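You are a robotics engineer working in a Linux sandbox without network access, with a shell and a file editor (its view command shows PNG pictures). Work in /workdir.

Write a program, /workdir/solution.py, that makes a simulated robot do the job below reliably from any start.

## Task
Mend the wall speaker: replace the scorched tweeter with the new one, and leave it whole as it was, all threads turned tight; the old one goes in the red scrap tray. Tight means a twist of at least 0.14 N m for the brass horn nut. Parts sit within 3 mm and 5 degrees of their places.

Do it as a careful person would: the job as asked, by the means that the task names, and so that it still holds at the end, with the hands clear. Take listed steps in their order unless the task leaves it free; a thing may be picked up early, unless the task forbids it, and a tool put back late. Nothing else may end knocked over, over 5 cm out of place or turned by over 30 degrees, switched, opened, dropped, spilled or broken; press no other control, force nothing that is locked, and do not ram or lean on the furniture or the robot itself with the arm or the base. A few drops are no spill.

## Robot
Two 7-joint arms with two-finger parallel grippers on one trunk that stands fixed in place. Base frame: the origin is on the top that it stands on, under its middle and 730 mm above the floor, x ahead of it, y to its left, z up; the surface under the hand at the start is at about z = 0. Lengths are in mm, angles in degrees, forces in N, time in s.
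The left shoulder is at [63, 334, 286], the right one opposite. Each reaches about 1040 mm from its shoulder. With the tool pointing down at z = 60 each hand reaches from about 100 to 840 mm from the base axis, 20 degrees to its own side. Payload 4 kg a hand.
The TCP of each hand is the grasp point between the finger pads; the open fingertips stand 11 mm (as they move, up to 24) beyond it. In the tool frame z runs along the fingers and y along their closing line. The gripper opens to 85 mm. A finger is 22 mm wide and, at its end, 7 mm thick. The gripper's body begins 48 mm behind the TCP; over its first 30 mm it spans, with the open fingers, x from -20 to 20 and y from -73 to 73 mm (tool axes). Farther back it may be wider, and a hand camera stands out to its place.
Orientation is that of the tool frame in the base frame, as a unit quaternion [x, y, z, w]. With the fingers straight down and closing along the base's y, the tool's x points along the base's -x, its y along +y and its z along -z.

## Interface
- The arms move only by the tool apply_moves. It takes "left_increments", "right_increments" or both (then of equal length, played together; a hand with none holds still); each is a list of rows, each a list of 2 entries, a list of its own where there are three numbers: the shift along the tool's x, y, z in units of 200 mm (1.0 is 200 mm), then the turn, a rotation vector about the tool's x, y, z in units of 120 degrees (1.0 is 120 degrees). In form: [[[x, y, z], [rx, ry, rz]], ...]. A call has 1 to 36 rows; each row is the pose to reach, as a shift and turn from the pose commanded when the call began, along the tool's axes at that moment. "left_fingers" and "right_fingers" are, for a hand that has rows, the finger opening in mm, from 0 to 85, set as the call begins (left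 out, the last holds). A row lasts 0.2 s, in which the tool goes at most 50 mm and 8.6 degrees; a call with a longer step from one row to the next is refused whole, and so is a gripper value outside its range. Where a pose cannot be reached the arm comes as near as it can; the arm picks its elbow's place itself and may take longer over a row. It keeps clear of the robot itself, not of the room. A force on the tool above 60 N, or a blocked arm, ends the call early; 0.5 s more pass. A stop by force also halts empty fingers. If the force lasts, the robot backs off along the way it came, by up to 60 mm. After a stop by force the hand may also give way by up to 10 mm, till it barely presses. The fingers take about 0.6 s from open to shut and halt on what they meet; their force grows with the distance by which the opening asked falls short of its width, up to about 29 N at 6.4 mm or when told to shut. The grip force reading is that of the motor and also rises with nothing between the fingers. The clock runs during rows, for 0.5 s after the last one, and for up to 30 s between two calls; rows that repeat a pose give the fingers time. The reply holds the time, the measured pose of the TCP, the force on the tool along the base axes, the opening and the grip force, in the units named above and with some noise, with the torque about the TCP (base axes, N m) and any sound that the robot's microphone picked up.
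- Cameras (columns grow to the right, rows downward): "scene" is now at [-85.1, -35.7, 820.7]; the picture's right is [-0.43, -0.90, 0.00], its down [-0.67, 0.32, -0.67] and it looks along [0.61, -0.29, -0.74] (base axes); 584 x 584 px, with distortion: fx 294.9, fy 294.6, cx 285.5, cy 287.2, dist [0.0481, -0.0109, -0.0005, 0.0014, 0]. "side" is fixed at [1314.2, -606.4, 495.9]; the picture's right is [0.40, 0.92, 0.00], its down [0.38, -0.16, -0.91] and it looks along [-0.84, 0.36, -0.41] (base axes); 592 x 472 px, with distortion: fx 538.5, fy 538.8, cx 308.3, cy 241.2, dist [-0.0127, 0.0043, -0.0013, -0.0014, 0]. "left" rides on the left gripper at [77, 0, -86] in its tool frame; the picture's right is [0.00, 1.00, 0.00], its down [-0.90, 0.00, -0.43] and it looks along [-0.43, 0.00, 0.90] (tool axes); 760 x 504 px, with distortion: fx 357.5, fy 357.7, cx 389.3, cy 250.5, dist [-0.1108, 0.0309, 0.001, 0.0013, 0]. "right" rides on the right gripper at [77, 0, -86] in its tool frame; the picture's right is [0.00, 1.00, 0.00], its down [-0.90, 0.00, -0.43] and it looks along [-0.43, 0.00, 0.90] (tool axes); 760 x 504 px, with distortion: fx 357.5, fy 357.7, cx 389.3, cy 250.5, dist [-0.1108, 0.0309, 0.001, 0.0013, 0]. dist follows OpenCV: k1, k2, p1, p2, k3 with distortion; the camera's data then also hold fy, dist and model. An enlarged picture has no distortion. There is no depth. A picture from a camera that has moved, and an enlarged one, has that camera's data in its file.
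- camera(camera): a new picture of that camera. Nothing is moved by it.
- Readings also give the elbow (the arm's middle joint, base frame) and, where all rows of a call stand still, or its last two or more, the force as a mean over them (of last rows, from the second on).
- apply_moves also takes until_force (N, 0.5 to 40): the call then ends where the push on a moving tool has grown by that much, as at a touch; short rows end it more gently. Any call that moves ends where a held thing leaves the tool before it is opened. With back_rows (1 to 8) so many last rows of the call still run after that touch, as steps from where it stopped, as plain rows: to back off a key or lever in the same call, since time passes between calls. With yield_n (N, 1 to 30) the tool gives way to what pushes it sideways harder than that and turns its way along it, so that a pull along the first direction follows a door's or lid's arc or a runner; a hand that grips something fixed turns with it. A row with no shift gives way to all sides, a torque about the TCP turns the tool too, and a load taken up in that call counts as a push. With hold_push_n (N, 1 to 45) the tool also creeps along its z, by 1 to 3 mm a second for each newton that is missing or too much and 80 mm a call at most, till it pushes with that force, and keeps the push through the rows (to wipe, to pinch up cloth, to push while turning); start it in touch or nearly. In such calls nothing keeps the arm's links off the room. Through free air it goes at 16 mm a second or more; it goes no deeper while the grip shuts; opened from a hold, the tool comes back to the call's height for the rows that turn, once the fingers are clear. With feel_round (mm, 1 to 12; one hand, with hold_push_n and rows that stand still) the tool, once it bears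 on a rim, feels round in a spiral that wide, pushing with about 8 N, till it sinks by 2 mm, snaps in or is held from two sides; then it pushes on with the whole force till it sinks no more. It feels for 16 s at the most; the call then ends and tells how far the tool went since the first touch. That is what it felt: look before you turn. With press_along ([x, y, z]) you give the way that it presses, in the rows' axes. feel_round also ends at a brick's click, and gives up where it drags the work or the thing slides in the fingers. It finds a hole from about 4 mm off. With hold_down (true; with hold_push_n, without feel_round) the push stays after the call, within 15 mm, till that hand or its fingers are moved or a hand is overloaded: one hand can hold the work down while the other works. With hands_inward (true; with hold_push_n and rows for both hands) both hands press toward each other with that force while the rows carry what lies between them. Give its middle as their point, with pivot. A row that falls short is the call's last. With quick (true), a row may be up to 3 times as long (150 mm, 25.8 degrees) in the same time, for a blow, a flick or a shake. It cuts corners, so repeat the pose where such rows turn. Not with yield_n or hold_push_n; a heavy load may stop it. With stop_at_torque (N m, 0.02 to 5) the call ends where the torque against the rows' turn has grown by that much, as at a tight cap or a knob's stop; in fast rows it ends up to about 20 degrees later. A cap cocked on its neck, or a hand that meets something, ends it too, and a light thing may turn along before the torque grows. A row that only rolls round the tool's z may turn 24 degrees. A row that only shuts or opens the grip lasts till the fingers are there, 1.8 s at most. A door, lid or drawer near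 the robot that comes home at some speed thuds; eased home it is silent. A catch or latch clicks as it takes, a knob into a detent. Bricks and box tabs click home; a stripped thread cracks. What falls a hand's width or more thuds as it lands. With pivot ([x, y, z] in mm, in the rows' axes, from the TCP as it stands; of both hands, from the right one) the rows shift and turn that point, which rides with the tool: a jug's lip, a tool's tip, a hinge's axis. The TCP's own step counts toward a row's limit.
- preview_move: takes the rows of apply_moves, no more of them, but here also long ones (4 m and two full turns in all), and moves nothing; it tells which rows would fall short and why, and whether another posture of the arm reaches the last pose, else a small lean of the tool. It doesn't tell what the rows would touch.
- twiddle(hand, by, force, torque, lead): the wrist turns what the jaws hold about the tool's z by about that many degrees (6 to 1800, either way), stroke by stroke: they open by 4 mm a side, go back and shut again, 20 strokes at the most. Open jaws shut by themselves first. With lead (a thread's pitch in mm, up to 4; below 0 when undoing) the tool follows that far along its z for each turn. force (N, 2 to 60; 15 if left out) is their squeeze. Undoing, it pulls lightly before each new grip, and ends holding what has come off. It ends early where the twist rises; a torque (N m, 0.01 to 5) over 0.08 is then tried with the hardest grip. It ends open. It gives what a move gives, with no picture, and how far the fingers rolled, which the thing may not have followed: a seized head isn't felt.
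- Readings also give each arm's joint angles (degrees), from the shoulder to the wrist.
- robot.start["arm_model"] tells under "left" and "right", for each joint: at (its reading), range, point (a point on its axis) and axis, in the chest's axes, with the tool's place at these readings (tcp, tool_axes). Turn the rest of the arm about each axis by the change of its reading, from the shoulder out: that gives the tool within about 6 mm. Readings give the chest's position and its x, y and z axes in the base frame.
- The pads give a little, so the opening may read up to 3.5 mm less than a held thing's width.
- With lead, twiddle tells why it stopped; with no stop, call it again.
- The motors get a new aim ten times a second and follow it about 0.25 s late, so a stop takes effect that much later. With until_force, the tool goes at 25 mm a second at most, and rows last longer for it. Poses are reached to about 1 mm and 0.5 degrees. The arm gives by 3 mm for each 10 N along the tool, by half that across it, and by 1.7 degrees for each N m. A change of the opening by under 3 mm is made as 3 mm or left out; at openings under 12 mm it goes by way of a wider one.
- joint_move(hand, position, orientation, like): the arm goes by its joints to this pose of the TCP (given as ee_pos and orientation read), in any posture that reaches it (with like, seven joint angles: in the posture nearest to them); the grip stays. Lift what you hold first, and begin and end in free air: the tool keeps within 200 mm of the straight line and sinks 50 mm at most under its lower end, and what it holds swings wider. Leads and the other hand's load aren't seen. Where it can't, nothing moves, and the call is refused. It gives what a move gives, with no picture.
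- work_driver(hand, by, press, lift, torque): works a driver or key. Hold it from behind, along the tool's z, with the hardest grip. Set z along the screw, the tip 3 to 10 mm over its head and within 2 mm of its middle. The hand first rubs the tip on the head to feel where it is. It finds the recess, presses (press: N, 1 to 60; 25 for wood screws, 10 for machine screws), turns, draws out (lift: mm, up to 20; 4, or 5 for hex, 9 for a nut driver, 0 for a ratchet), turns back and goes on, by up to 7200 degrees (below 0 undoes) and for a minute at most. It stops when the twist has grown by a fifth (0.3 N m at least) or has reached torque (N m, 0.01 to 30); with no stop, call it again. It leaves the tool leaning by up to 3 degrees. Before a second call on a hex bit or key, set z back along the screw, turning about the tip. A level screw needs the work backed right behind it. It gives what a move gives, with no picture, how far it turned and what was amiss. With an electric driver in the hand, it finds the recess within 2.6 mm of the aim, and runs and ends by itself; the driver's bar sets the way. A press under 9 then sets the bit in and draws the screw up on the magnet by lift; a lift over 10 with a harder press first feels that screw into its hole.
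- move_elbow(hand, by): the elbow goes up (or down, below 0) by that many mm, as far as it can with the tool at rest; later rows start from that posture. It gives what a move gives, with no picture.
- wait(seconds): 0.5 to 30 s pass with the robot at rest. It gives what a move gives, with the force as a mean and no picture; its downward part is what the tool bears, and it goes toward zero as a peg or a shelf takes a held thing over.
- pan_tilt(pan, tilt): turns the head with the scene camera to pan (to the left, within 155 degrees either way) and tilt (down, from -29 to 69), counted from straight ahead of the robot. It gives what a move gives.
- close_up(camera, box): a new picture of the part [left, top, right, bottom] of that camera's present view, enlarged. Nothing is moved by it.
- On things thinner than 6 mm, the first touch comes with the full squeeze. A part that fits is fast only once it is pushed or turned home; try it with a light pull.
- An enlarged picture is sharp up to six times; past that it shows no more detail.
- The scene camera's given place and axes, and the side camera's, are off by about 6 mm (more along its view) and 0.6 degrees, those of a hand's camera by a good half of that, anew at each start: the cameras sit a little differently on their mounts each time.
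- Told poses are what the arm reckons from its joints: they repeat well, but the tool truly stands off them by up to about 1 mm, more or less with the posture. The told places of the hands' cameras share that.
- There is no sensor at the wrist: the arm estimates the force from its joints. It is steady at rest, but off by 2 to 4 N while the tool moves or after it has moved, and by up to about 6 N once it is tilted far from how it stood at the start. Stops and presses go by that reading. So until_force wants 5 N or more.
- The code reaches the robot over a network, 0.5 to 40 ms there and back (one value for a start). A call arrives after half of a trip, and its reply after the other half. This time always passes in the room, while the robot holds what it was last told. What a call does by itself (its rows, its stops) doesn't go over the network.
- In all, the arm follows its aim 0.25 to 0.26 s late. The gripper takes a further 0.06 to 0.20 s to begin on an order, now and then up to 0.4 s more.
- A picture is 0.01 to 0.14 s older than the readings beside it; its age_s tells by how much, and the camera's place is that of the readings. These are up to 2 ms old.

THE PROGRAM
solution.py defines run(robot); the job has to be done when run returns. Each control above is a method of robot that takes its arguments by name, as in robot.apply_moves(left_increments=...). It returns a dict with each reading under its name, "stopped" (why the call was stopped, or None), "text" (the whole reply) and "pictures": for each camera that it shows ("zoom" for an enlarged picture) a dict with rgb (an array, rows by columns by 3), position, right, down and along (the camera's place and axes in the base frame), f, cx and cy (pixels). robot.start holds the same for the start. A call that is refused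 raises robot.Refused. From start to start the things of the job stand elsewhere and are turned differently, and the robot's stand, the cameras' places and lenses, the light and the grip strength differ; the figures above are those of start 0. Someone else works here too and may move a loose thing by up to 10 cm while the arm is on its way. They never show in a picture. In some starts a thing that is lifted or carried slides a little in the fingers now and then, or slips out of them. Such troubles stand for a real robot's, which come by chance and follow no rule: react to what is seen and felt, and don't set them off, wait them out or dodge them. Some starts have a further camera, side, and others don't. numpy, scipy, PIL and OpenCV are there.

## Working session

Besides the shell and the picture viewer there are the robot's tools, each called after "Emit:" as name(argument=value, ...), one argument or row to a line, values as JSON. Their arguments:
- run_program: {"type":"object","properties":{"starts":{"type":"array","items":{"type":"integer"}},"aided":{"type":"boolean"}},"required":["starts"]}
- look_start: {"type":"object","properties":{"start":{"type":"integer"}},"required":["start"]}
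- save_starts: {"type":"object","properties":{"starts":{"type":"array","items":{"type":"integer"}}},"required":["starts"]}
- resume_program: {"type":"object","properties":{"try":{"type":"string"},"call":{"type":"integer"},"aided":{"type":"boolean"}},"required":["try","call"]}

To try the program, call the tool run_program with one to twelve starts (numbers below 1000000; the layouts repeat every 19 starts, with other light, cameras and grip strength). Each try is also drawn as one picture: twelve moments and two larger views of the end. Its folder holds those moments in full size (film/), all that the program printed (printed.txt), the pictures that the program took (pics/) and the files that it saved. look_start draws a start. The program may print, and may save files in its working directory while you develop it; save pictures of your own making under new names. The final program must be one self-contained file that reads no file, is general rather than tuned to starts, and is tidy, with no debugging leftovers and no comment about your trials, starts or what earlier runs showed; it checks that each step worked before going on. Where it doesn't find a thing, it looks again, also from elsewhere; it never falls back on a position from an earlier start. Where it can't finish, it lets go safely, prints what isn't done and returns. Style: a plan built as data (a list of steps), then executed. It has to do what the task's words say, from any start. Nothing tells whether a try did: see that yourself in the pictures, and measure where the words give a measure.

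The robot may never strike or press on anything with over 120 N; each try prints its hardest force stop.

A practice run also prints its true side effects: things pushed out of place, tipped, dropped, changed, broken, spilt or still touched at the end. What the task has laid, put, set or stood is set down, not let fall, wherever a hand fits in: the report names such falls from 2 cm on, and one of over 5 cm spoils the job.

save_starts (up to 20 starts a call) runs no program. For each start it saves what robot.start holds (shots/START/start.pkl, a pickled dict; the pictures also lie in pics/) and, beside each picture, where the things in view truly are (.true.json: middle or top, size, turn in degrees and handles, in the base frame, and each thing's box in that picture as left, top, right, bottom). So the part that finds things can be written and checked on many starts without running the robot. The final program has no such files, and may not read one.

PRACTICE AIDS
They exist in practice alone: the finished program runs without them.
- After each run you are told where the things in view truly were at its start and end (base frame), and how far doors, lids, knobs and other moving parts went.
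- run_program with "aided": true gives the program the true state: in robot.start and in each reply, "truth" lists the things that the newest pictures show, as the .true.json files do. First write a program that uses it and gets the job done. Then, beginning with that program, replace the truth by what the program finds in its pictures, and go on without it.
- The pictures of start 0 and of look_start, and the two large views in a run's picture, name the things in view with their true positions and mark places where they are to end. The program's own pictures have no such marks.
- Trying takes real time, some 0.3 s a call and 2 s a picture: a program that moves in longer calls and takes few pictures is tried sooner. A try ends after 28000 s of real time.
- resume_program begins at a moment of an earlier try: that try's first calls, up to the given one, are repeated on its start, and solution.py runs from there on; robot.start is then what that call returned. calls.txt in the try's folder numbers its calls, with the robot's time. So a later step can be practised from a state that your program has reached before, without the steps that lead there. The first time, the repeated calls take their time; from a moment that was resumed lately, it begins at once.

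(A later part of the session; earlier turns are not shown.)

```bash
cd /workdir; cat src/b_vision.py
```

```text
# --------------------------------------------------------------------------------------- vision

NOMINAL_MOUNT = shift(77, 0, -86.2) @ spin(y=-25.5) @ spin(z=90)
# Brightness, green against purple and red against blue; shadows change the first most.
OPPONENT = np.array([[0.12, 0.12, 0.12], [-0.5, 1, -0.5], [0.6, 0, -0.6]], np.float32)

# How freely a fit may shift and turn a body along and about its axes x, y and z.
ON_MAT = (30, 30, 0, 0, 0, 15)
IN_FINGERS = (10, 1, 10, 0, 12, 1.5)
ANY_WAY = (10, 10, 10, 10, 10, 10)
FIXED = (0,) * 6

Match = namedtuple("Match", "keep target normal found telling")
Fit = namedtuple("Fit", "pose support seen mount")


class Shot:
    """A picture of the hand camera, with the tool's pose and the camera's place on the tool."""

    def __init__(self, picture, mount, balance, opening):
        self.rgb = (picture["rgb"] * balance).astype(np.float32)
        self.focal = np.array([picture["f"], picture.get("fy", picture["f"])])
        self.centre = np.array([picture["cx"], picture["cy"]]) - 0.5
        self.lens = np.array(picture.get("dist", np.zeros(5)), float)
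        self.zoom = max(1.0, self.focal[0] / 500)
        self.tones = cv2.GaussianBlur(self.rgb, (0, 0), 0.8 * self.zoom) @ OPPONENT.T
        axes = np.column_stack([picture[k] for k in ("right", "down", "along")])
        self.tool = frame(picture["position"], axes) @ inv(NOMINAL_MOUNT)
        self.mount = mount
        self.hand = Body(hand_shape(opening), self.tool)

    @property
    def eye(self):
        return (self.tool @ self.mount)[:3, 3]

    def pixels(self, points, mount=None):
        local = carried(inv(self.tool @ (self.mount if mount is None else mount)), points)
        x, y = np.clip(local[:, :2] / np.maximum(local[:, 2:], 1e-3), -2, 2).T
        k1, k2, p1, p2, _ = self.lens
        rr = x * x + y * y
        radial = 1 + k1 * rr + k2 * rr * rr
        bent = np.column_stack([x * radial + 2 * p1 * x * y + p2 * (rr + 2 * x * x),
                                y * radial + 2 * p2 * x * y + p1 * (rr + 2 * y * y)])
        return bent * self.focal + self.centre

    def shows(self, pixels):
        return ((pixels > 5) & (pixels < np.array(self.rgb.shape[1::-1]) - 6)).all(1)

    def likeness(self, colours, grid):
        """For each colour, how well it fits what is seen at a grid of points: 1 where no colour
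        of the palette fits better."""
        where = self.pixels(grid.reshape(-1, 3)).reshape(*grid.shape[:2], 2).astype(np.float32)
        seen = hue(cv2.remap(cv2.GaussianBlur(self.rgb, (0, 0), 1), where, None, cv2.INTER_LINEAR))
        shown = self.shows(where.reshape(-1, 2)).reshape(grid.shape[:2])
        misfit = {colour: ((seen - hue(colour)) ** 2).sum(2) for colour in PALETTE}
        least = np.min(list(misfit.values()), axis=0)
        return [shown * np.exp((least - misfit[colour]) / 0.025) for colour in colours]


def hue(rgb):
    """A colour in terms that change little with the light."""
    red, green, blue = np.moveaxis(np.log(np.asarray(rgb, np.float32) + 12), -1, 0)
    return np.stack([red - green, 0.6 * (blue - green), 0.18 * green], axis=-1)


def level_grid(middle, reach, cell, z):
    steps = np.arange(-round(reach / cell), round(reach / cell) + 1) * cell
    x, y = np.meshgrid(middle[0] + steps, middle[1] + steps)
    return np.dstack([x, y, np.full_like(x, z, dtype=float)])


def find_edges(shot, body, others, reach):
    """Look across each edge of the body that should show, up to `reach` pixels to either side,
    for the change of colour that belongs there. Either face of a crease may be the brighter."""
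    edges = body.shape.edges
    sight = unit(edges[:, :3] - carried(inv(body.pose), shot.eye))
    keep = abs((sight * edges[:, 6:]).sum(1)) <= math.sin(np.pi / WALL_LINES) * norm(sight[:, :2], axis=1)
    points, along = carried(body.pose, edges[keep, :3]), edges[keep, 3:6] @ body.pose[:3, :3].T
    distance = norm(points - shot.eye, axis=1)
    aside = unit(np.cross(along, points - shot.eye))
    aside *= (1.3 * shot.zoom * distance / shot.focal[0])[:, None]
    depth, colour, light = (np.split(result, 3) for result in cast(
        shot.eye, np.vstack([points, points + aside, points - aside]), [*others, body, shot.hand]))
    change = colour[1] * light[1][:, None] - colour[2] * light[2][:, None]
    change = np.nan_to_num(change) @ OPPONENT.T
    crease = (colour[1] == colour[2]).all(1)
    pixels = shot.pixels(points)
    shown = (depth[0] > distance - 1.5) & shot.shows(pixels)
    shown &= norm(change, axis=1) > np.where(crease, 4, 12)
    keep[np.flatnonzero(keep)] = shown
    points, pixels, change, crease = points[shown], pixels[shown], change[shown], crease[shown]
    if not shown.any():
        return Match(keep, pixels, pixels, crease, crease)
    normal = unit(shot.pixels(points + 0.1 * along[shown]) - pixels) @ ((0, 1), (-1, 0))
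    normal *= np.sign(((shot.pixels(points + aside[shown]) - pixels) * normal).sum(1))[:, None]

    steps = np.arange(-2 * reach - 4, 2 * reach + 5) * shot.zoom / 2
    lines = (pixels[:, None] + normal[:, None] * steps[:, None]).astype(np.float32)
    profile = cv2.remap(shot.tones, lines, None, cv2.INTER_CUBIC, borderMode=cv2.BORDER_REPLICATE)
    slope, steps = profile[:, 4:] - profile[:, :-4], steps[3:-3]
    strength = np.einsum("nkc,nc->nk", slope, unit(change))
    strength[crease] = abs(strength[crease])
    likeness = np.clip(strength / (norm(slope, axis=2) + 1e-6), 0, 1)
    before, middle, after = strength[:, :-2], strength[:, 1:-1], strength[:, 2:]
    merit = np.where((middle >= before) & (middle > after), np.sqrt(np.maximum(middle, 0)), 0)
    merit *= likeness[:, 1:-1] ** 2 * np.exp(-0.5 * (steps / (reach * shot.zoom)) ** 2)
    best = np.arange(len(pixels)), merit.argmax(1)
    a, b, c = before[best], middle[best], after[best]
    offset = steps[best[1]] + shot.zoom / 4 * (a - c) / np.minimum(a - 2 * b + c, -1e-6)
    found = (merit[best] > 0) & (b > np.maximum(2.5, 0.06 * norm(change, axis=1)))
    return Match(keep, pixels + normal * offset[:, None], normal, found, ~crease)


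def fit(shots, body, others, freedom, reaches=(12, 8, 5, 3, 2), axes=np.eye(4), mount_freedom=FIXED):
    """Move a body (and, given the freedom, the camera's mount) till its edges lie on those in
    the pictures. `support` is the share of them that do so in the end, `seen` their number."""
    pivot = frame(carried(body.pose, (0, 0, body.shape.face)), axes[:3, :3])
    spindle = np.zeros(3) if body.shape.period else body.pose[:3, 2] @ axes[:3, :3]
    scale = np.array([*freedom, *mount_freedom], float)
    free = scale > 0
    mount = shots[0].mount

    def poses(values):
        change = np.zeros(12)
        change[free] = values * scale[free]
        change[3:6] -= (change[3:6] @ spindle) * spindle
        return (pivot @ pose(change[:3], change[3:6]) @ inv(pivot) @ body.pose,
                mount @ pose(change[6:9], change[9:]))

    def misses(values):
        place, camera = poses(values)
        return np.concatenate([
            ((shot.pixels(carried(place, body.shape.edges[match.keep, :3]), camera) - match.target)
             * match.normal).sum(1)[match.found] / shot.zoom
            for shot, match in zip(shots, matches)])

    values = np.zeros(free.sum())
    for reach in reaches:
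        place, camera = poses(values)
        for shot in shots:
            shot.mount = camera
        matches = [find_edges(shot, Body(body.shape, place), others, reach) for shot in shots]
        values = least_squares(lambda v: np.r_[misses(v), v], values, loss="cauchy",
                               f_scale=max(0.5, reach / 5), max_nfev=12).x
    place, camera = poses(values)
    telling = np.concatenate([match.telling[match.found] for match in matches])
    leeway = 1.3 + body.shape.rough * shots[0].focal[0] / shots[0].zoom / norm(place[:3, 3] - shots[0].eye)
    seen = int((abs(misses(values)[telling]) < leeway).sum())
    return Fit(place, seen / max(1, sum(match.telling.sum() for match in matches)), seen, camera)


def edge_offsets(shot, body, others):
    """How far down the picture each level edge of the body shows from where it should."""
    match = find_edges(shot, body, others, 3)
    off = match.target - shot.pixels(carried(body.pose, body.shape.edges[match.keep, :3]))
    usable = match.found & (abs(match.normal[:, 1]) > 0.6)
    offsets = np.full(len(match.keep), np.nan)
    offsets[match.keep] = np.where(usable, off[:, 1] / shot.zoom, np.nan)
    return offsets


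def sure(found, shape):
    return found.support > 0.55 and found.seen > min(45, 0.1 * len(sharp(shape.edges)))


def best_of(fits):
    return max(fits, key=lambda found: found.seen * found.support, default=None)


def candidates(shot, shape, level, others, count=6):
    """The poses, standing at this level, at which the picture looks most like the shape: its
    colours inside its outline, and its rim's colour not outside."""
    cell = float(np.clip(shape.radius / 20, 1.5, 4))
    below = shot.eye[2] - level - shape.face
    grid = level_grid(shot.eye, min(1.6 * below, 600), cell, level + shape.face)
    colours = list({solid.colour for solid in shape.solids} & set(PALETTE))
    coarse = grid[::3, ::3].reshape(-1, 3)
    hidden = cast(shot.eye, coarse, [*others, shot.hand])[0] < norm(coarse - shot.eye, axis=1)
    hidden = hidden.reshape(grid[::3, ::3].shape[:2]).repeat(3, 0).repeat(3, 1)[:len(grid), :len(grid)]
    views = [view * ~hidden for view in shot.likeness(colours, grid)]
    patch = level_grid((0, 0), shape.radius + 4 * cell, cell, shape.face)
    best, best_yaw = np.zeros(grid.shape[:2]), np.zeros(grid.shape[:2])
    for yaw in range(0, shape.period or 1, 6):
        depth, seen, _ = cast(np.array([0, 0, 1e5]), patch.reshape(-1, 3), [Body(shape, spin(z=yaw))])
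        inside = np.isfinite(depth).reshape(patch.shape[:2])
        areas = [(seen == colour).all(1).reshape(inside.shape) for colour in colours]
        rim = inside & ~ndimage.binary_erosion(inside)
        around = ndimage.binary_dilation(inside, iterations=3) & ~inside
        score = sum(cv2.filter2D(view, -1, area / np.sum(areas) - around * area[rim].mean() / around.sum(),
                                 borderType=cv2.BORDER_CONSTANT) for view, area in zip(views, areas))
        best_yaw[score > best] = yaw
        best = np.maximum(best, score)
    peaks = np.argwhere((best > 0.2) & (best == ndimage.maximum_filter(best, 9)))
    peaks = sorted(map(tuple, peaks), key=lambda peak: -best[peak])[:count]
    return [pose((*grid[peak][:2], level), (0, 0, best_yaw[peak])) for peak in peaks]


def oddness(shot, shape, others):
    """A function of points: how much more the picture looks like the shape there than like what
    is known to be there, from -1 to 1; nought where it cannot tell."""
    step = 2
    columns, rows = (np.arange(0, size, step) for size in shot.rgb.shape[1::-1])
    slopes = (np.dstack(np.meshgrid(columns, rows)) - shot.centre) / shot.focal
    rays = cv2.undistortPoints(slopes.reshape(-1, 1, 2), np.eye(3), shot.lens).reshape(slopes.shape)
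    grid = carried(shot.tool @ shot.mount, np.pad(rays, ((0, 0), (0, 0), (0, 1)), constant_values=1))
    depth, known, _ = cast(shot.eye, grid.reshape(-1, 3), [*others, shot.hand])
    depth, known = depth.reshape(grid.shape[:2]), known.reshape(grid.shape)
    likeness = dict(zip(PALETTE, shot.likeness(PALETTE, grid)))
    likeness[GREY] = np.maximum(likeness[GREY], likeness[DARK])
    own = np.max([likeness[colour] for colour in shape.colours], axis=0)
    usual = np.sum([likeness[colour] * (known == colour).all(2) for colour in PALETTE], axis=0)
    usual = np.maximum(usual, likeness[WOOD] * np.isinf(depth))
    chart = own - usual + 0.4 * (1 - own) * (1 - usual)
    chart = np.where(np.isnan(known[..., 0]), 0.3 * (2 * own - 1), chart)
    chart = cv2.GaussianBlur(cv2.dilate(chart.astype(np.float32), np.ones((2, 2))), (0, 0), 0.7)

    def read(points):
        pixels = shot.pixels(points)
        shown = shot.shows(pixels)
        cell = tuple((pixels[:, ::-1] * shown[:, None] / step + 0.75).astype(int).T)
        return chart[cell] * (shown & (norm(points - shot.eye, axis=1) < depth[cell] + 3))

    return read


def settle(shape, charts, space):
    """The poses at which the shape best fills what is odd in the charts. Each begins at one of
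    these points, in one of the shape's rests or turned any way, and takes ever smaller steps."""
    random = np.random.default_rng(0)
    points = random.permutation(shape.points)[:100] - shape.middle

    def score(places, turns):
        corners = (points @ turns.transpose(0, 2, 1) + places[:, None]).reshape(-1, 3)
        marks = np.mean([read(corners) for read in charts], axis=0) - (corners[:, 2] < MAT_LEVEL - 2)
        return marks.reshape(len(places), -1).mean(1)

    resting = [(spin(z=yaw) @ rest)[:3, :3] for rest in shape.rests for yaw in range(0, 360, 30)]
    count, tries = len(resting) + 32, 120
    turns = Rotation.from_quat(random.normal(size=(count * tries, 4))).as_matrix()
    turns[:len(resting) * tries] = np.repeat(resting, tries, 0)
    places = random.choice(space, len(turns))
    places -= 0.7 * np.einsum("nij,nj->ni", turns, random.choice(points, len(turns)))
    freedom = np.where(np.arange(count)[:, None, None] < len(resting), UP / 2, 1)
    for spread in np.geomspace(0.25, 0.025, 11):
        scores = score(places, turns).reshape(count, -1)
        best = scores.shape[1] * np.arange(count) + scores.argmax(1)
        poses = [frame(places[k], turns[k]) @ shift(*-shape.middle) for k in best]
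        moves = random.normal(size=(2, count, 20, 3)) * np.linspace(0, spread, 20)[:, None]
        places = places[best].repeat(20, 0) + moves[0].reshape(-1, 3) * shape.radius
        turns = Rotation.from_rotvec((moves[1] * freedom).reshape(-1, 3)).as_matrix() @ turns[best].repeat(20, 0)
    scores, found = scores.max(1), []
    for k in np.argsort(-scores):
        known = any(Body(shape, poses[k]).is_at(other, 6, 18) for other in found)
        if scores[k] > max(0.15, scores.max() - 0.35) and not known:
            found.append(poses[k])
    return found[:30]


def sightings(shots, shape, others, ground):
    """For one odd thing after another over these points, fits of the shape to it, turned any way."""
    charts = [oddness(shot, shape, others) for shot in shots]
    space = np.vstack([ground + z * UP for z in range(5, 150, 6)])
    space = space[np.min([read(space) for read in charts], axis=0) > 0.45]
    height = np.min([space[:, 2] - MAT_LEVEL] + [body.distance(space) for body in others], axis=0)
    space = space[height < 2 * shape.half.min()]
    for _ in range(4):
        guesses = settle(shape, charts, space) if len(space) else []
        if not guesses:
            return
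        yield [fit(shots, Body(shape, guess), others, ANY_WAY) for guess in guesses]
        space = space[Body(shape, guesses[0]).distance(space) > 12]


def green_area(shots, grid):
    """The points of a grid at which the pictures show large patches of the mat's colour."""
    green = np.any([shot.likeness([GREEN], grid)[0] > 0.9 for shot in shots], axis=0)
    patches, _ = ndimage.label(ndimage.binary_opening(green, iterations=2))
    sizes = np.bincount(patches.ravel())[1:]
    return np.isin(patches, 1 + np.flatnonzero(sizes > max(150, 0.15 * sizes.max(initial=0))))


def find_mat(robot):
    """The middle of the mat as the head sees it, turning if it has to; None if it sees none."""
    grid = level_grid((300, 0), 900, 8, MAT_LEVEL)
    picture = robot.start["pictures"]["scene"]
    for pan in (None, -35, 35, 0):
        if pan is not None:
            robot.pan_tilt(pan=pan, tilt=45)
            picture = robot.camera(camera="scene")["pictures"]["scene"]
        green = green_area([Shot(picture, NOMINAL_MOUNT, np.ones(3), 85)], grid)
        if green.any():
            return grid[green].mean(0)
    return None


class Mat:
    """The mat's outline, and what stands on it besides the known bodies."""

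    CELL, REACH = 4.0, 640

    def __init__(self, shots, middle, bodies):
        grid = level_grid(middle, self.REACH, self.CELL, MAT_LEVEL)
        self.middle, self.points = middle, grid.reshape(-1, 3)
        green = green_area(shots, grid)
        if not green.any():
            raise Trouble("no mat is in sight")
        corners = cv2.convexHull(np.argwhere(green)[:, ::-1].astype(np.int32))
        whole = cv2.fillConvexPoly(np.zeros(green.shape, np.uint8), corners, 1) > 0
        known = np.min([body.distance(self.points) for body in bodies], axis=0) < 25
        strange = ndimage.binary_opening(whole & ~green & ~known.reshape(green.shape), iterations=6)
        self.to_border, self.to_strange = self.depth_in(whole), self.depth_in(~strange)
        self.clutter = []
        for rim in cv2.findContours(strange.astype(np.uint8), cv2.RETR_EXTERNAL, cv2.CHAIN_APPROX_NONE)[0]:
            at, size, yaw = cv2.minAreaRect(grid[rim[:, 0, 1], rim[:, 0, 0], :2].astype(np.float32))
            away = heading(at - middle[:2]) - 90
            yaw = away + wrapped(yaw + 90 * (size[1] > size[0]) - away, 180)
            patch = Shape([block(VAGUE, max(size) / 2, min(size) / 2, (-1, 0), NO_EDGES)])
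            self.clutter.append(Body(patch, pose((*at, MAT_LEVEL), (0, 0, yaw))))

    def depth_in(self, area):
        return self.CELL * (ndimage.distance_transform_edt(area) - ndimage.distance_transform_edt(~area))

    def read(self, chart, points):
        cells = (points[:, :2] - self.points[0, :2]) / self.CELL
        return ndimage.map_coordinates(chart, cells.T[::-1], order=1, mode="nearest")

    def inside(self, points):
        """How far each point lies inside the mat's border."""
        return self.read(self.to_border, points)

    def open_ground(self, around, reach):
        """Points about a place that lie on or near the mat, neither in nor behind a strange thing."""
        points = level_grid(around, reach, self.CELL, 0).reshape(-1, 3)
        way = [self.read(self.to_strange, self.middle + share * (points - self.middle))
               for share in np.linspace(0.2, 1, 9)]
        return points[(self.inside(points) > -150) & (np.min(way, axis=0) > -15)]

    def distance(self, points):
        """From each point to the strange things, taken to lean back steeply from a low foot."""
        nearest = np.full(len(points), np.inf)
        for patch in self.clutter:
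            local = carried(inv(patch.pose), points)
            beside = (abs(local) - patch.shape.half)[:, :2].max(1)
            above = (local[:, 2] - 35 - 1.5 * np.maximum(local[:, 1] + patch.shape.half[1], 0)) / 1.8
            nearest = np.minimum(nearest, np.maximum(beside, above))
        return np.maximum(nearest, self.read(self.to_strange, points))
```

```bash
cd /workdir; cat src/c_arm.py
```

```text
# ------------------------------------------------------------------------------------------ arm

class Arm:
    """One arm: its moves, its readings and its camera."""

    def __init__(self, robot, hand):
        self.robot, self.hand, self.reply = robot, hand, robot.start
        model = robot.start["arm_model"][hand]
        joints = np.array([*model["point"], model["tcp"]])
        self.shoulder = np.array(robot.start["chest position"]) + (*joints[0, :2], joints[1, 2])
        self.links = norm(np.diff(joints[1::2], axis=0), axis=1)
        self.reach = self.links[:2].sum() - 22
        self.senses = np.resize([np.sign(model["axis"][0][2]), 1], 7)
        self.bias = np.zeros(3)
        self.aim = self.pose
        self.load = 0
        self.mount, self.balance = NOMINAL_MOUNT, np.ones(3)
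        self.whole_view = None

    def read(self, what):
        return self.reply[f"{self.hand}_{what}"]

    @property
    def pose(self):
        axes = Rotation.from_quat(self.read("orientation")).as_matrix()
        return frame(np.array(self.read("ee_pos")) + self.bias, axes)

    @property
    def opening(self):
        return round(self.read("opening"))

    def bearing(self, point):
        return heading(point - self.shoulder)

    def wrist(self, tool):
        return carried(tool, (0, 0, -self.links[2])) - self.shoulder

    def reaches(self, tool):
        return 300 < norm(self.wrist(tool)) < self.reach and (abs(self.posture(tool)[4:]) < (120, 110, 165)).all()

    def lifted(self, tool, level):
        """A pose raised to this level at least, and drawn in if that takes it out of reach."""
        high = shift(z=max(0, level - tool[2, 3])) @ tool
        wrist = self.wrist(high)
        return shift(*min(0, self.reach - norm(wrist)) * unit(wrist * (1, 1, 0))) @ high

    def sway(self, tool):
        """How far the tool leans to the side of the arm."""
        return 90 - angle_between(tool[:3, 2], np.cross(UP, unit(self.wrist(tool) * (1, 1, 0))))

    def posture(self, tool):
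        """Joint angles for this pose with the elbow straight up."""
        upper, lower, _ = self.links
        wrist = self.wrist(tool)
        span = min(norm(wrist), upper + lower - 1)
        lift = math.acos((upper ** 2 + span ** 2 - lower ** 2) / (2 * upper * span))
        shoulder = 90 - math.degrees(math.asin(wrist[2] / norm(wrist)) + lift)
        elbow = math.degrees(math.acos((span ** 2 - upper ** 2 - lower ** 2) / (2 * upper * lower)))
        hand = (spin(z=heading(wrist)) @ spin(y=shoulder + elbow)).T @ tool
        return self.senses * (heading(wrist), shoulder, 0, elbow,
                              -heading(hand[:3, 2]), angle_between(hand[:3, 2], UP), heading(hand[2]))

    def call(self, control, goal=None, **arguments):
        """Run a control of the robot, keep track of the commanded pose, and notice a lost load."""
        self.reply = getattr(self.robot, control)(**arguments)
        short = goal is None or self.reply["stopped"] or norm((goal - self.pose)[:3, 3]) > 4
        self.aim = self.pose if short else goal
        if self.load and (self.read("opening") < self.load - 6 or "left the tool" in (self.reply["stopped"] or "")):
            raise Trouble("the part has slipped from the fingers")
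        return self.reply["stopped"]

    def move(self, goal, stride=30, rest=0, opening=None, **options):
        """Go straight to a pose, `stride` in a row. Returns why it stopped short, if it did."""
        start, step = self.aim, inv(self.aim) @ goal
        count = max(1, math.ceil(norm(step[:3, 3]) / stride), math.ceil(norm(turn_of(step)) / 7))
        if opening is not None:
            options[f"{self.hand}_fingers"] = float(min(opening, 85))
        return self.follow([between(start, goal, min(k / count, 1))
                            for k in range(1, count + rest + 1)], **options)

    def follow(self, path, **options):
        for first in range(0, len(path), 36):
            leg = path[first:first + 36]
            steps = [inv(self.aim) @ row for row in leg]
            options[f"{self.hand}_increments"] = [
                [(row[:3, 3] / 200).tolist(), (turn_of(row) / 120).tolist()] for row in steps]
            if self.call("apply_moves", leg[-1], **options):
                return self.reply["stopped"]
        return None

    def go(self, goal, **options):
        """A move through free air, which has to arrive."""
        stopped = self.move(goal, **options)
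        if stopped or norm(self.pose[:3, 3] - goal[:3, 3]) > 6:
            self.aim = self.pose
            raise Trouble(f"the hand did not arrive: {stopped or 'out of reach'}")

    def swing(self, goal):
        """Go to a pose by the joints, into the posture with the elbow up."""
        self.call("joint_move", goal, hand=self.hand, position=(goal[:3, 3] - self.bias).tolist(),
                  orientation=Rotation.from_matrix(goal[:3, :3]).as_quat().tolist(),
                  like=self.posture(goal).tolist())

    def centre(self, goal):
        """Go to a pose, and take out what is left of the sideways error."""
        self.go(goal, stride=10, rest=2)
        for _ in range(3):
            error = (goal - self.pose)[:2, 3]
            if norm(error) < 0.7:
                break
            self.go(shift(*(error - 0.3 * unit(error))) @ self.aim, rest=2)
        self.aim[:2, 3] = goal[:2, 3]

    def feel_to(self, goal, force=5):
        """Go slowly until the hand touches. Tells whether it did; a stop counts as a touch only
        if the hand gets no farther when it tries again."""
        reached = None
        while self.move(goal, stride=2.5, until_force=force):
            left = norm(goal[:3, 3] - self.pose[:3, 3])
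            if reached is not None and left > reached - 1.2:
                return True
            reached = left
        return False

    def press(self, depth):
        """Aim this far below what the hand rests on, and come back: some 1.5 N for each mm."""
        self.follow([shift(z=-depth * share) @ self.aim for share in (0.3, 0.6, 0.8, 1, 1, 1, 0.5, 0, 0)])
        return self.reply["text"]

    def fingers(self, opening):
        self.load = 0
        self.move(self.aim, opening=opening, rest=1)

    def twiddle(self, by, lead, **options):
        return self.call("twiddle", hand=self.hand, by=by, lead=lead, force=20, **options)

    def look(self, at=None):
        """A picture of the hand camera, enlarged about some points if they are small in it."""
        picture = None
        if at is not None:
            pixels = self.whole_view.pixels(carried(self.whole_view.tool @ inv(self.pose), at))
            size = np.array(self.whole_view.rgb.shape[1::-1])
            share = max(0.3, ((np.ptp(pixels, axis=0) + 70) / size).max())
            if share < 0.7:
                corner = np.clip(pixels.min(0) + np.ptp(pixels, axis=0) / 2 - share * size / 2,
                                 0, size - share * size)
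                box = [int(side) for side in (*corner, *(corner + share * size))]
                picture = self.robot.close_up(camera=self.hand, box=box)["pictures"]["zoom"]
        whole = picture is None
        if whole:
            picture = self.robot.camera(camera=self.hand)["pictures"][self.hand]
        shot = Shot(picture, self.mount, self.balance, self.opening)
        if whole:
            self.whole_view = shot
        self.bias += 0.3 * (shot.tool - self.pose)[:3, 3]
        return shot
```

```bash
cd /workdir; sed -n 1,380p src/d_job.py
```

```text
# ------------------------------------------------------------------------------------------ job

THREAD_PITCH = 1.0
THREAD_LENGTH = 6.5
TWIST = 0.25
# Room under a carried part, in case it slides in the fingers.
SLACK = 10
# Where to aim beside the measured place when a part does not go in at once.
OFFSETS = [(0, 0), (0, 0)] + [(r * math.cos(a), r * math.sin(a))
                              for r, a0 in ((1.2, 0), (2.2, np.pi / 4))
                              for a in a0 + np.pi / 2 * np.array([1, 3, 0, 2])]
# Places in the speaker's frame from which the hand camera covers the bench.
OUTLOOKS = [(x, y, 0) for y in (-70, 60) for x in (180, -50, -260)]

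# `hold` is the tool's pose in the part's frame, `opening` that of the fingers as they come.
Grasp = namedtuple("Grasp", "pinch hold opening")


def fits_round(shape, grasp):
    """Whether the hand stays clear of the shape till its pads meet it."""
    hands = (hand_shape(opening).points for opening in (grasp.opening, grasp.pinch.width + 4))
    return all(Body(shape, np.eye(4)).distance(carried(grasp.hold, hand)).min() > 0.5 for hand in hands)


class Job:
    """What is known of the bench, and the steps of the repair."""

    def __init__(self, robot, middle):
        self.middle = middle
        hands = ("right", "left") if middle[1] < 0 else ("left", "right")
        self.arm, self.idle_arm = (Arm(robot, hand) for hand in hands)
        self.speaker, self.tray, self.mat = Body(SPEAKER), Body(TRAY), None
        self.parts = {name: Body(part.shape) for name, part in PARTS.items()}
        self.fitted = set(PARTS) - {"new tweeter"}
        self.held = self.pinch = self.grip = self.grip_as_seen = self.offsets = None

    # What is where

    @property
    def yaw(self):
        """The tool's heading at the speaker: across it, the way that suits the wrist."""
        bearing = self.arm.bearing(self.speaker.pose[:3, 3])
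        return bearing + wrapped(heading(self.speaker.pose[:3, 1]) - bearing, 180)

    def seat(self, name):
        return pose(carried(self.speaker.pose, PARTS[name].seat), (0, 0, self.yaw + 90))

    def over_seat(self, name, within):
        """Whether a part is in its seat or on its way in, this near to the seat's axis."""
        error = (self.parts[name].pose - self.seat(name))[:3, 3]
        return norm(error[:2]) < within and -5 < error[2] < PARTS[name].entry + within

    def move_speaker(self, place):
        self.speaker.pose = place
        for name in self.fitted:
            self.parts[name].pose = self.seat(name)

    def bodies(self, *without):
        """All that has a known place, but for these bodies."""
        if self.held:
            self.parts[self.held].pose = self.arm.pose @ self.grip
        return [body for body in (self.speaker, self.tray, *self.parts.values())
                if body.pose is not None and body not in without]

    def backdrop(self, body):
        return self.bodies(body) + (self.mat.clutter if self.mat else [])

    def gaps(self, points, *without):
        """How far each point stays from all that stands on the bench but these bodies."""
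        things = self.bodies(*without) + [self.mat] * bool(self.mat)
        return np.min([np.full(len(points), np.inf)] + [thing.distance(points) for thing in things], axis=0)

    def room_for_hand(self, tool, opening, body):
        """How clear the hand stays as it comes to a body at this pose or leaves it."""
        way = [tool @ shift(z=-back) for back in (0, 25, 50, 110)] + [shift(z=40) @ tool]
        if not all(map(self.arm.reaches, way)):
            return -np.inf
        hand = hand_shape(opening).points
        room = self.gaps(carried(tool, hand), body).min()
        if room > 0:
            room = min(room, self.gaps(np.vstack([carried(step, hand) for step in way[1:]]), body).min())
        return room

    # Moving about

    def travel(self, goal, opening=None):
        """Go up, across and down to a pose, no higher than hand and load need to stay clear.
        Wide turns and those that would swing the elbow out are made by the joints, higher up."""
        arm, load = self.arm, self.parts.get(self.held)
        points, overhang = hand_shape(max(arm.opening, opening or 0)).points, 0
        if load:
            cargo = carried(self.grip, load.shape.points)
            overhang = round(norm(cargo, axis=1).max())
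            points = np.vstack([points, cargo, cargo - SLACK * arm.aim[2, :3]])

        def clear(start, end):
            count = 3 + int(norm((end - start)[:3, 3]) / 12 + norm(turn_of(inv(start) @ end)) / 8)
            clouds = (carried(between(start, end, share), points) for share in np.linspace(0, 1, count))
            return all(cloud[:, 2].min() > MAT_LEVEL and self.gaps(cloud, load).min() > 10 for cloud in clouds)

        turn = norm(turn_of(inv(arm.aim) @ goal))
        askew = abs(arm.sway(goal) - arm.sway(arm.aim)) > 38
        by_joints = askew or (turn > 100 if load else turn > 70 or abs(arm.read("joint angles")[2]) > 35)
        for level in range(210 + overhang if by_joints else 0 if load else 120, 420, 10):
            start, end = arm.lifted(arm.aim, level), arm.lifted(goal, level)
            if clear(start, end):
                break
        stride = 20 if load else 35
        if start[2, 3] > arm.aim[2, 3]:
            arm.go(start, stride=stride, rest=1)
        if by_joints:
            arm.swing(end)
        elif end[2, 3] > goal[2, 3]:
            arm.go(end, stride=stride, rest=1)
        arm.go(goal, stride=stride, rest=2, opening=opening)

    def look_down_on(self, point, back, at=None):
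        """A picture of a place from this far, with the tool as upright as the reach allows."""
        bearing = self.arm.bearing(point)
        yaw = bearing if self.speaker.pose is None else self.yaw
        hand, load = hand_shape(85).points, self.parts.get(self.held)
        for more, tilt in product((0, 60, 120), (0, *range(5, 61, 5), -15, -30)):
            view = aimed(point, bearing if tilt else yaw, tilt, back + more)
            if self.arm.reaches(view) and self.gaps(carried(view, hand), load).min() > 20:
                self.travel(view, None if load else 85)
                break
        return self.arm.look(at)

    def look_from_both_sides(self, point, back, at=None):
        aside = 70 * spin(z=self.yaw)[:3, 1]
        return [self.look_down_on(point + side * aside, back, at) for side in SIDES]

    # Seeing things

    def see_speaker(self, shot):
        """Measure the speaker anew; tells how far it was from where it was thought to be."""
        before = self.speaker.pose
        found = fit([shot], self.speaker, self.bodies(self.speaker), ON_MAT)
        if not sure(found, SPEAKER) or found.support < 0.75:
            found = self.find_speaker(shot)
            if not found:
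                raise Trouble("the speaker is not in sight")
            found = fit([shot], Body(SPEAKER, shift(z=MAT_LEVEL - found.pose[2, 3]) @ found.pose),
                        [], ON_MAT)
        self.move_speaker(found.pose)
        return norm((found.pose - before)[:3, 3])

    def find_speaker(self, shot):
        fits = []
        for guess in candidates(shot, SPEAKER, MAT_LEVEL, []):
            stack = [Body(PARTS[name].shape, guess @ shift(*PARTS[name].seat)) for name in self.fitted]
            fits.append(fit([shot], Body(SPEAKER, guess), stack, (30, 30, 15, 0, 0, 15)))
        return best_of(found for found in fits if sure(found, SPEAKER) and found.support > 0.8)

    def see_again(self, body, shot):
        """Measure a loose body anew, and tell how far it has moved. If it is gone from its place,
        look for it standing elsewhere in the picture, and failing that forget its place."""
        before = body.middle
        found = fit([shot], body, self.bodies(body), ON_MAT)
        if sure(found, body.shape):
            body.pose = found.pose
            return norm(body.middle - before)
        if not body.upright and oddness(shot, body.shape, self.backdrop(body))(body.points).mean() > 0.3:
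            return 0
        body.lose()
        self.find_standing(body, [shot])
        return np.inf

    def find_standing(self, body, shots):
        """Look for a body upright on the mat, in one picture after another."""
        others = self.bodies(body)
        for shot in shots:
            fits = [fit([shot], Body(body.shape, guess), others, ON_MAT)
                    for guess in candidates(shot, body.shape, MAT_LEVEL, others)]
            found = best_of(found for found in fits if sure(found, body.shape))
            if found:
                body.pose = found.pose
                return True
        return False

    def look_about_for(self, body, name):
        views = (self.look_down_on(place, 320) for place in carried(self.speaker.pose, OUTLOOKS))
        if not self.find_standing(body, views):
            raise Trouble(f"the {name} is not to be seen")

    def search(self, name):
        """Find a part that may lie anywhere and any way up, beginning where it last was."""
        body = self.parts[name]
        shape, others = body.shape, self.backdrop(body)

        def rests(found):
            points = carried(found.pose, shape.points)
            above = points[:, 2] - MAT_LEVEL * (self.mat.inside(points) > 0)
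            sunk = (above < -4) & (abs(self.mat.inside(points)) > 10)
            return not sunk.any() and min(above.min(), self.gaps(points, body).min()) < 12

        def likeliest(fits):
            return best_of(found for found in fits if found.support > 0.35 and rests(found))

        def leads(shots, place):
            """What may be the part: the clear sightings first, then the doubtful ones."""
            seated = [fit(shots, Body(shape, self.seat(name) @ shift(z=height)), others, ANY_WAY)
                      for height in (0, PARTS[name].entry)]
            doubtful = []
            for fits in chain([seated], sightings(shots, shape, others, self.mat.open_ground(place, 260))):
                found = likeliest(fits)
                if found and sure(found, shape):
                    yield found
                elif found and fits is not seated:
                    doubtful.append(found)
            yield from sorted(doubtful, key=lambda found: -found.seen * found.support)

        for place in (body.last * (1, 1, 0), *carried(self.speaker.pose, OUTLOOKS)):
            for lead in leads(self.look_from_both_sides(place, 250), place):
                glimpse = Body(shape, lead.pose)
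                close = self.look_from_both_sides(glimpse.middle, 110 + shape.radius, glimpse.points)
                ground = self.mat.open_ground(glimpse.middle, shape.radius + 20)
                found = likeliest([*next(sightings(close, shape, others, ground), []),
                                   fit(close, glimpse, others, ANY_WAY)])
                if found and sure(found, shape):
                    return self.settle_at(name, found.pose, close)
        raise Trouble(f"the {name} is not to be seen")

    def settle_at(self, name, place, shots):
        """Note where a part was found; exactly so if that is its seat or upright on the mat."""
        body = self.parts[name]
        body.pose = place @ RING.rests[3] if body.shape is RING and place[2, 2] < 0 else place
        if body.is_at(self.seat(name), 2.5, 4):
            self.fitted.add(name)
            body.pose = self.seat(name)
        elif body.upright and abs(body.pose[2, 3] - MAT_LEVEL) < 3:
            body.pose = pose((*body.middle[:2], MAT_LEVEL), (0, 0, heading(body.pose[:3, 0])))
            body.pose = fit(shots, body, self.backdrop(body), ON_MAT).pose

    def fit_in_fingers(self, shot, grip):
        """The held part's pose in the tool frame, or None; it may have slid and swung."""
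        body = self.parts[self.held]
        others, pivot, fits = self.backdrop(body), shift(z=10), []
        for swing, slide in product((0, 12, -12, 30, -30), (0, 7, 14)):
            guess = Body(body.shape, shift(z=-slide) @ shot.tool @ pivot @ spin(y=swing) @ inv(pivot) @ grip)
            found = fit([shot], guess, others, IN_FINGERS, (14, 9, 5, 3, 2, 2), shot.tool)
            if sure(found, body.shape) and guess.is_at(found.pose, 12, 15):
                fits.append(found)
                if found.support > 0.8 or swing == slide == 0 and guess.is_at(found.pose, 1, 4):
                    break
        return inv(shot.tool) @ best_of(fits).pose if fits else None

    def offsets_in_fingers(self, shot):
        body = self.parts[self.held]
        return edge_offsets(shot, Body(body.shape, shot.tool @ self.grip_as_seen), self.backdrop(body))

    def check_grip(self):
        """See whether the held part has slid in the fingers, and allow for it. False if it has,
        and cannot be made out."""
        shot = self.arm.look(carried(self.arm.pose @ self.grip, self.parts[self.held].shape.points))
        unmoved = abs(self.offsets_in_fingers(shot) - self.offsets) < 0.7
        if unmoved.sum() <= 0.3 * np.isfinite(self.offsets).sum():
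            seen = self.fit_in_fingers(shot, self.grip_as_seen)
            if seen is None:
                return False
            self.grip, self.grip_as_seen = self.grip @ inv(self.grip_as_seen) @ seen, seen
            self.offsets = self.offsets_in_fingers(shot)
        return True

    # Taking and putting

    def plain_grasp(self, body):
        """The upright tool round a standing body, as near its heading at the speaker as may be."""
        turn = wrapped(heading(body.pose[:3, 0]) - 90 - self.yaw, 180) if body.shape.period else 0
        return aimed(carried(body.pose, (0, 0, body.shape.grip)), self.yaw + turn)

    def ways_to_grasp(self, body, liked):
        """The ways to take a loose body, cheapest first: the cost, the body's pose among its like
        ones, and the grasp. Cheap ones let the body be put down upright, or at least on its side,
        with the tool little tilted and near the heading `liked`."""
        shape, level = body.shape, body.points[:, 2].min() + 1.5
        start = 0
        if not shape.period:
            axis = body.pose[:3, 2]
            across = np.cross(axis, UP) if abs(axis[2]) < 0.97 else spin(z=liked)[:3, 1]
            start = heading(across @ body.pose[:3, :3])
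        poses = [body.pose @ spin(z=start + turn) for turn in range(0, 360, shape.period or 15)]
        ways = []
        for pinch, tilt in product(shape.pinches, range(-180, 180, 5)):
            for hold in (holding(pinch, yaw, tilt) for yaw in pinch.yaws):
                puts = [toll + 0.1 * angle_between(-(rest @ hold)[:3, 2], UP)
                        for toll, rest in zip((0, 25, 25, 50), shape.rests) if handy(rest @ hold)]
                for place, aside in product(poses if puts else (), (0, 6, -6)):
                    if handy(place @ hold):
                        tool = raised(place @ hold @ shift(x=aside), pinch.width, level)
                        cost = (min(puts) + 0.1 * angle_between(-tool[:3, 2], UP) + 10 * abs(tool[2, 1])
                                + 0.03 * abs(wrapped(heading(tool[:3, 0]) - liked))
                                + 6 * (pinch is not shape.pinches[0]) + abs(aside))
                        ways += [(cost + 0.2 * (24 - spare), place,
                                  Grasp(pinch, inv(place) @ tool, round(pinch.width + spare)))
                                 for spare in (24, 12, 7)]
        return sorted(ways, key=lambda way: way[0])

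    def best_grasp(self, name):
        """The grasp with the most room for its cost."""
        body = self.parts[name]
        shape = body.shape
        if name in self.fitted:
            return Grasp(shape.pinches[0], holding(shape.pinches[0], -90, 0), round(shape.width + 15))
        best, most = None, -np.inf
        for cost, place, grasp in self.ways_to_grasp(body, self.yaw):
            if 14 - cost < most:
                break
            tool = place @ grasp.hold
            room = min(14, self.room_for_hand(tool, grasp.opening, body))
            if room > 0.5 and room - cost > most and fits_round(body.shape, grasp):
                best, most = (place, grasp), room - cost
        if best is None:
            raise Trouble(f"the hand cannot get at the {name}")
        body.pose = best[0]
        return best[1]

    def approach(self, name):
        """Bring the open fingers round a part, looking on the way. Returns the grasp, or None if
        the part has moved."""
        arm, body = self.arm, self.parts[name]

        def moved():
            return self.see_speaker(arm.look()) if name in self.fitted else self.see_again(body, arm.look())

        def tool(back):
            return body.pose @ grasp.hold @ shift(z=-back)

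        if body.pose is None:
            self.search(name)
        grasp = self.best_grasp(name)
        self.travel(tool(100), grasp.opening)
        if moved() > 12:
            return None
        arm.go(tool(32), rest=2)
        if moved() <= 3:
            arm.centre(tool(30))
            if not arm.feel_to(tool(0), 6) and moved() <= 2:
                return grasp
        arm.go(arm.aim @ shift(z=-40), stride=10)
        return None

    def close_on(self, name, pinch):
        """Shut the fingers on a part that still rests, and measure how it sits in them."""
        arm, body = self.arm, self.parts[name]
        arm.fingers(0)
        if abs(arm.read("opening") - pinch.width + 1) > 4:
            raise Trouble(f"the fingers have missed the {name}")
        arm.load = arm.read("opening")
        grip = inv(arm.pose) @ body.pose
        self.held, self.pinch, self.grip = name, pinch, shift(y=-(grip @ pinch.frame)[1, 3]) @ grip
        self.fitted.discard(name)
        others = self.backdrop(body)
        shot = arm.look(body.points)
        found = fit([shot], body, others, (3, 3, 0, 0, 0, 1), (8, 5, 3, 2, 2))
        if sure(found, body.shape):
            self.grip = inv(shot.tool) @ found.pose
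        seen = self.fit_in_fingers(shot, self.grip)
        self.grip_as_seen = self.grip if seen is None else seen
        self.offsets = self.offsets_in_fingers(shot)

    def take(self, name):
        if self.held == name:
            return
        arm, body = self.arm, self.parts[name]
        grasp = next(filter(None, (self.approach(name) for _ in range(4))), None)
        if grasp is None:
            raise Trouble(f"the hand does not get round the {name}")
        lift = PARTS[name].entry + 8 if self.over_seat(name, 30) else 12
        threaded = body.shape is NUT and body.upright and self.over_seat(name, 3)
        if threaded:
            self.unscrew(name)
            body.pose = pose(arm.pose[:3, 3] - NUT.grip * UP, (0, 0, heading(arm.pose[:3, 0]) + 90))
        self.close_on(name, grasp.pinch)
        if arm.feel_to(shift(z=lift) @ arm.aim, 25):
            raise Trouble(f"the {name} does not come away")
        if threaded:
            arm.go(aimed(arm.aim[:3, 3], self.yaw))

    def unscrew(self, name):
```

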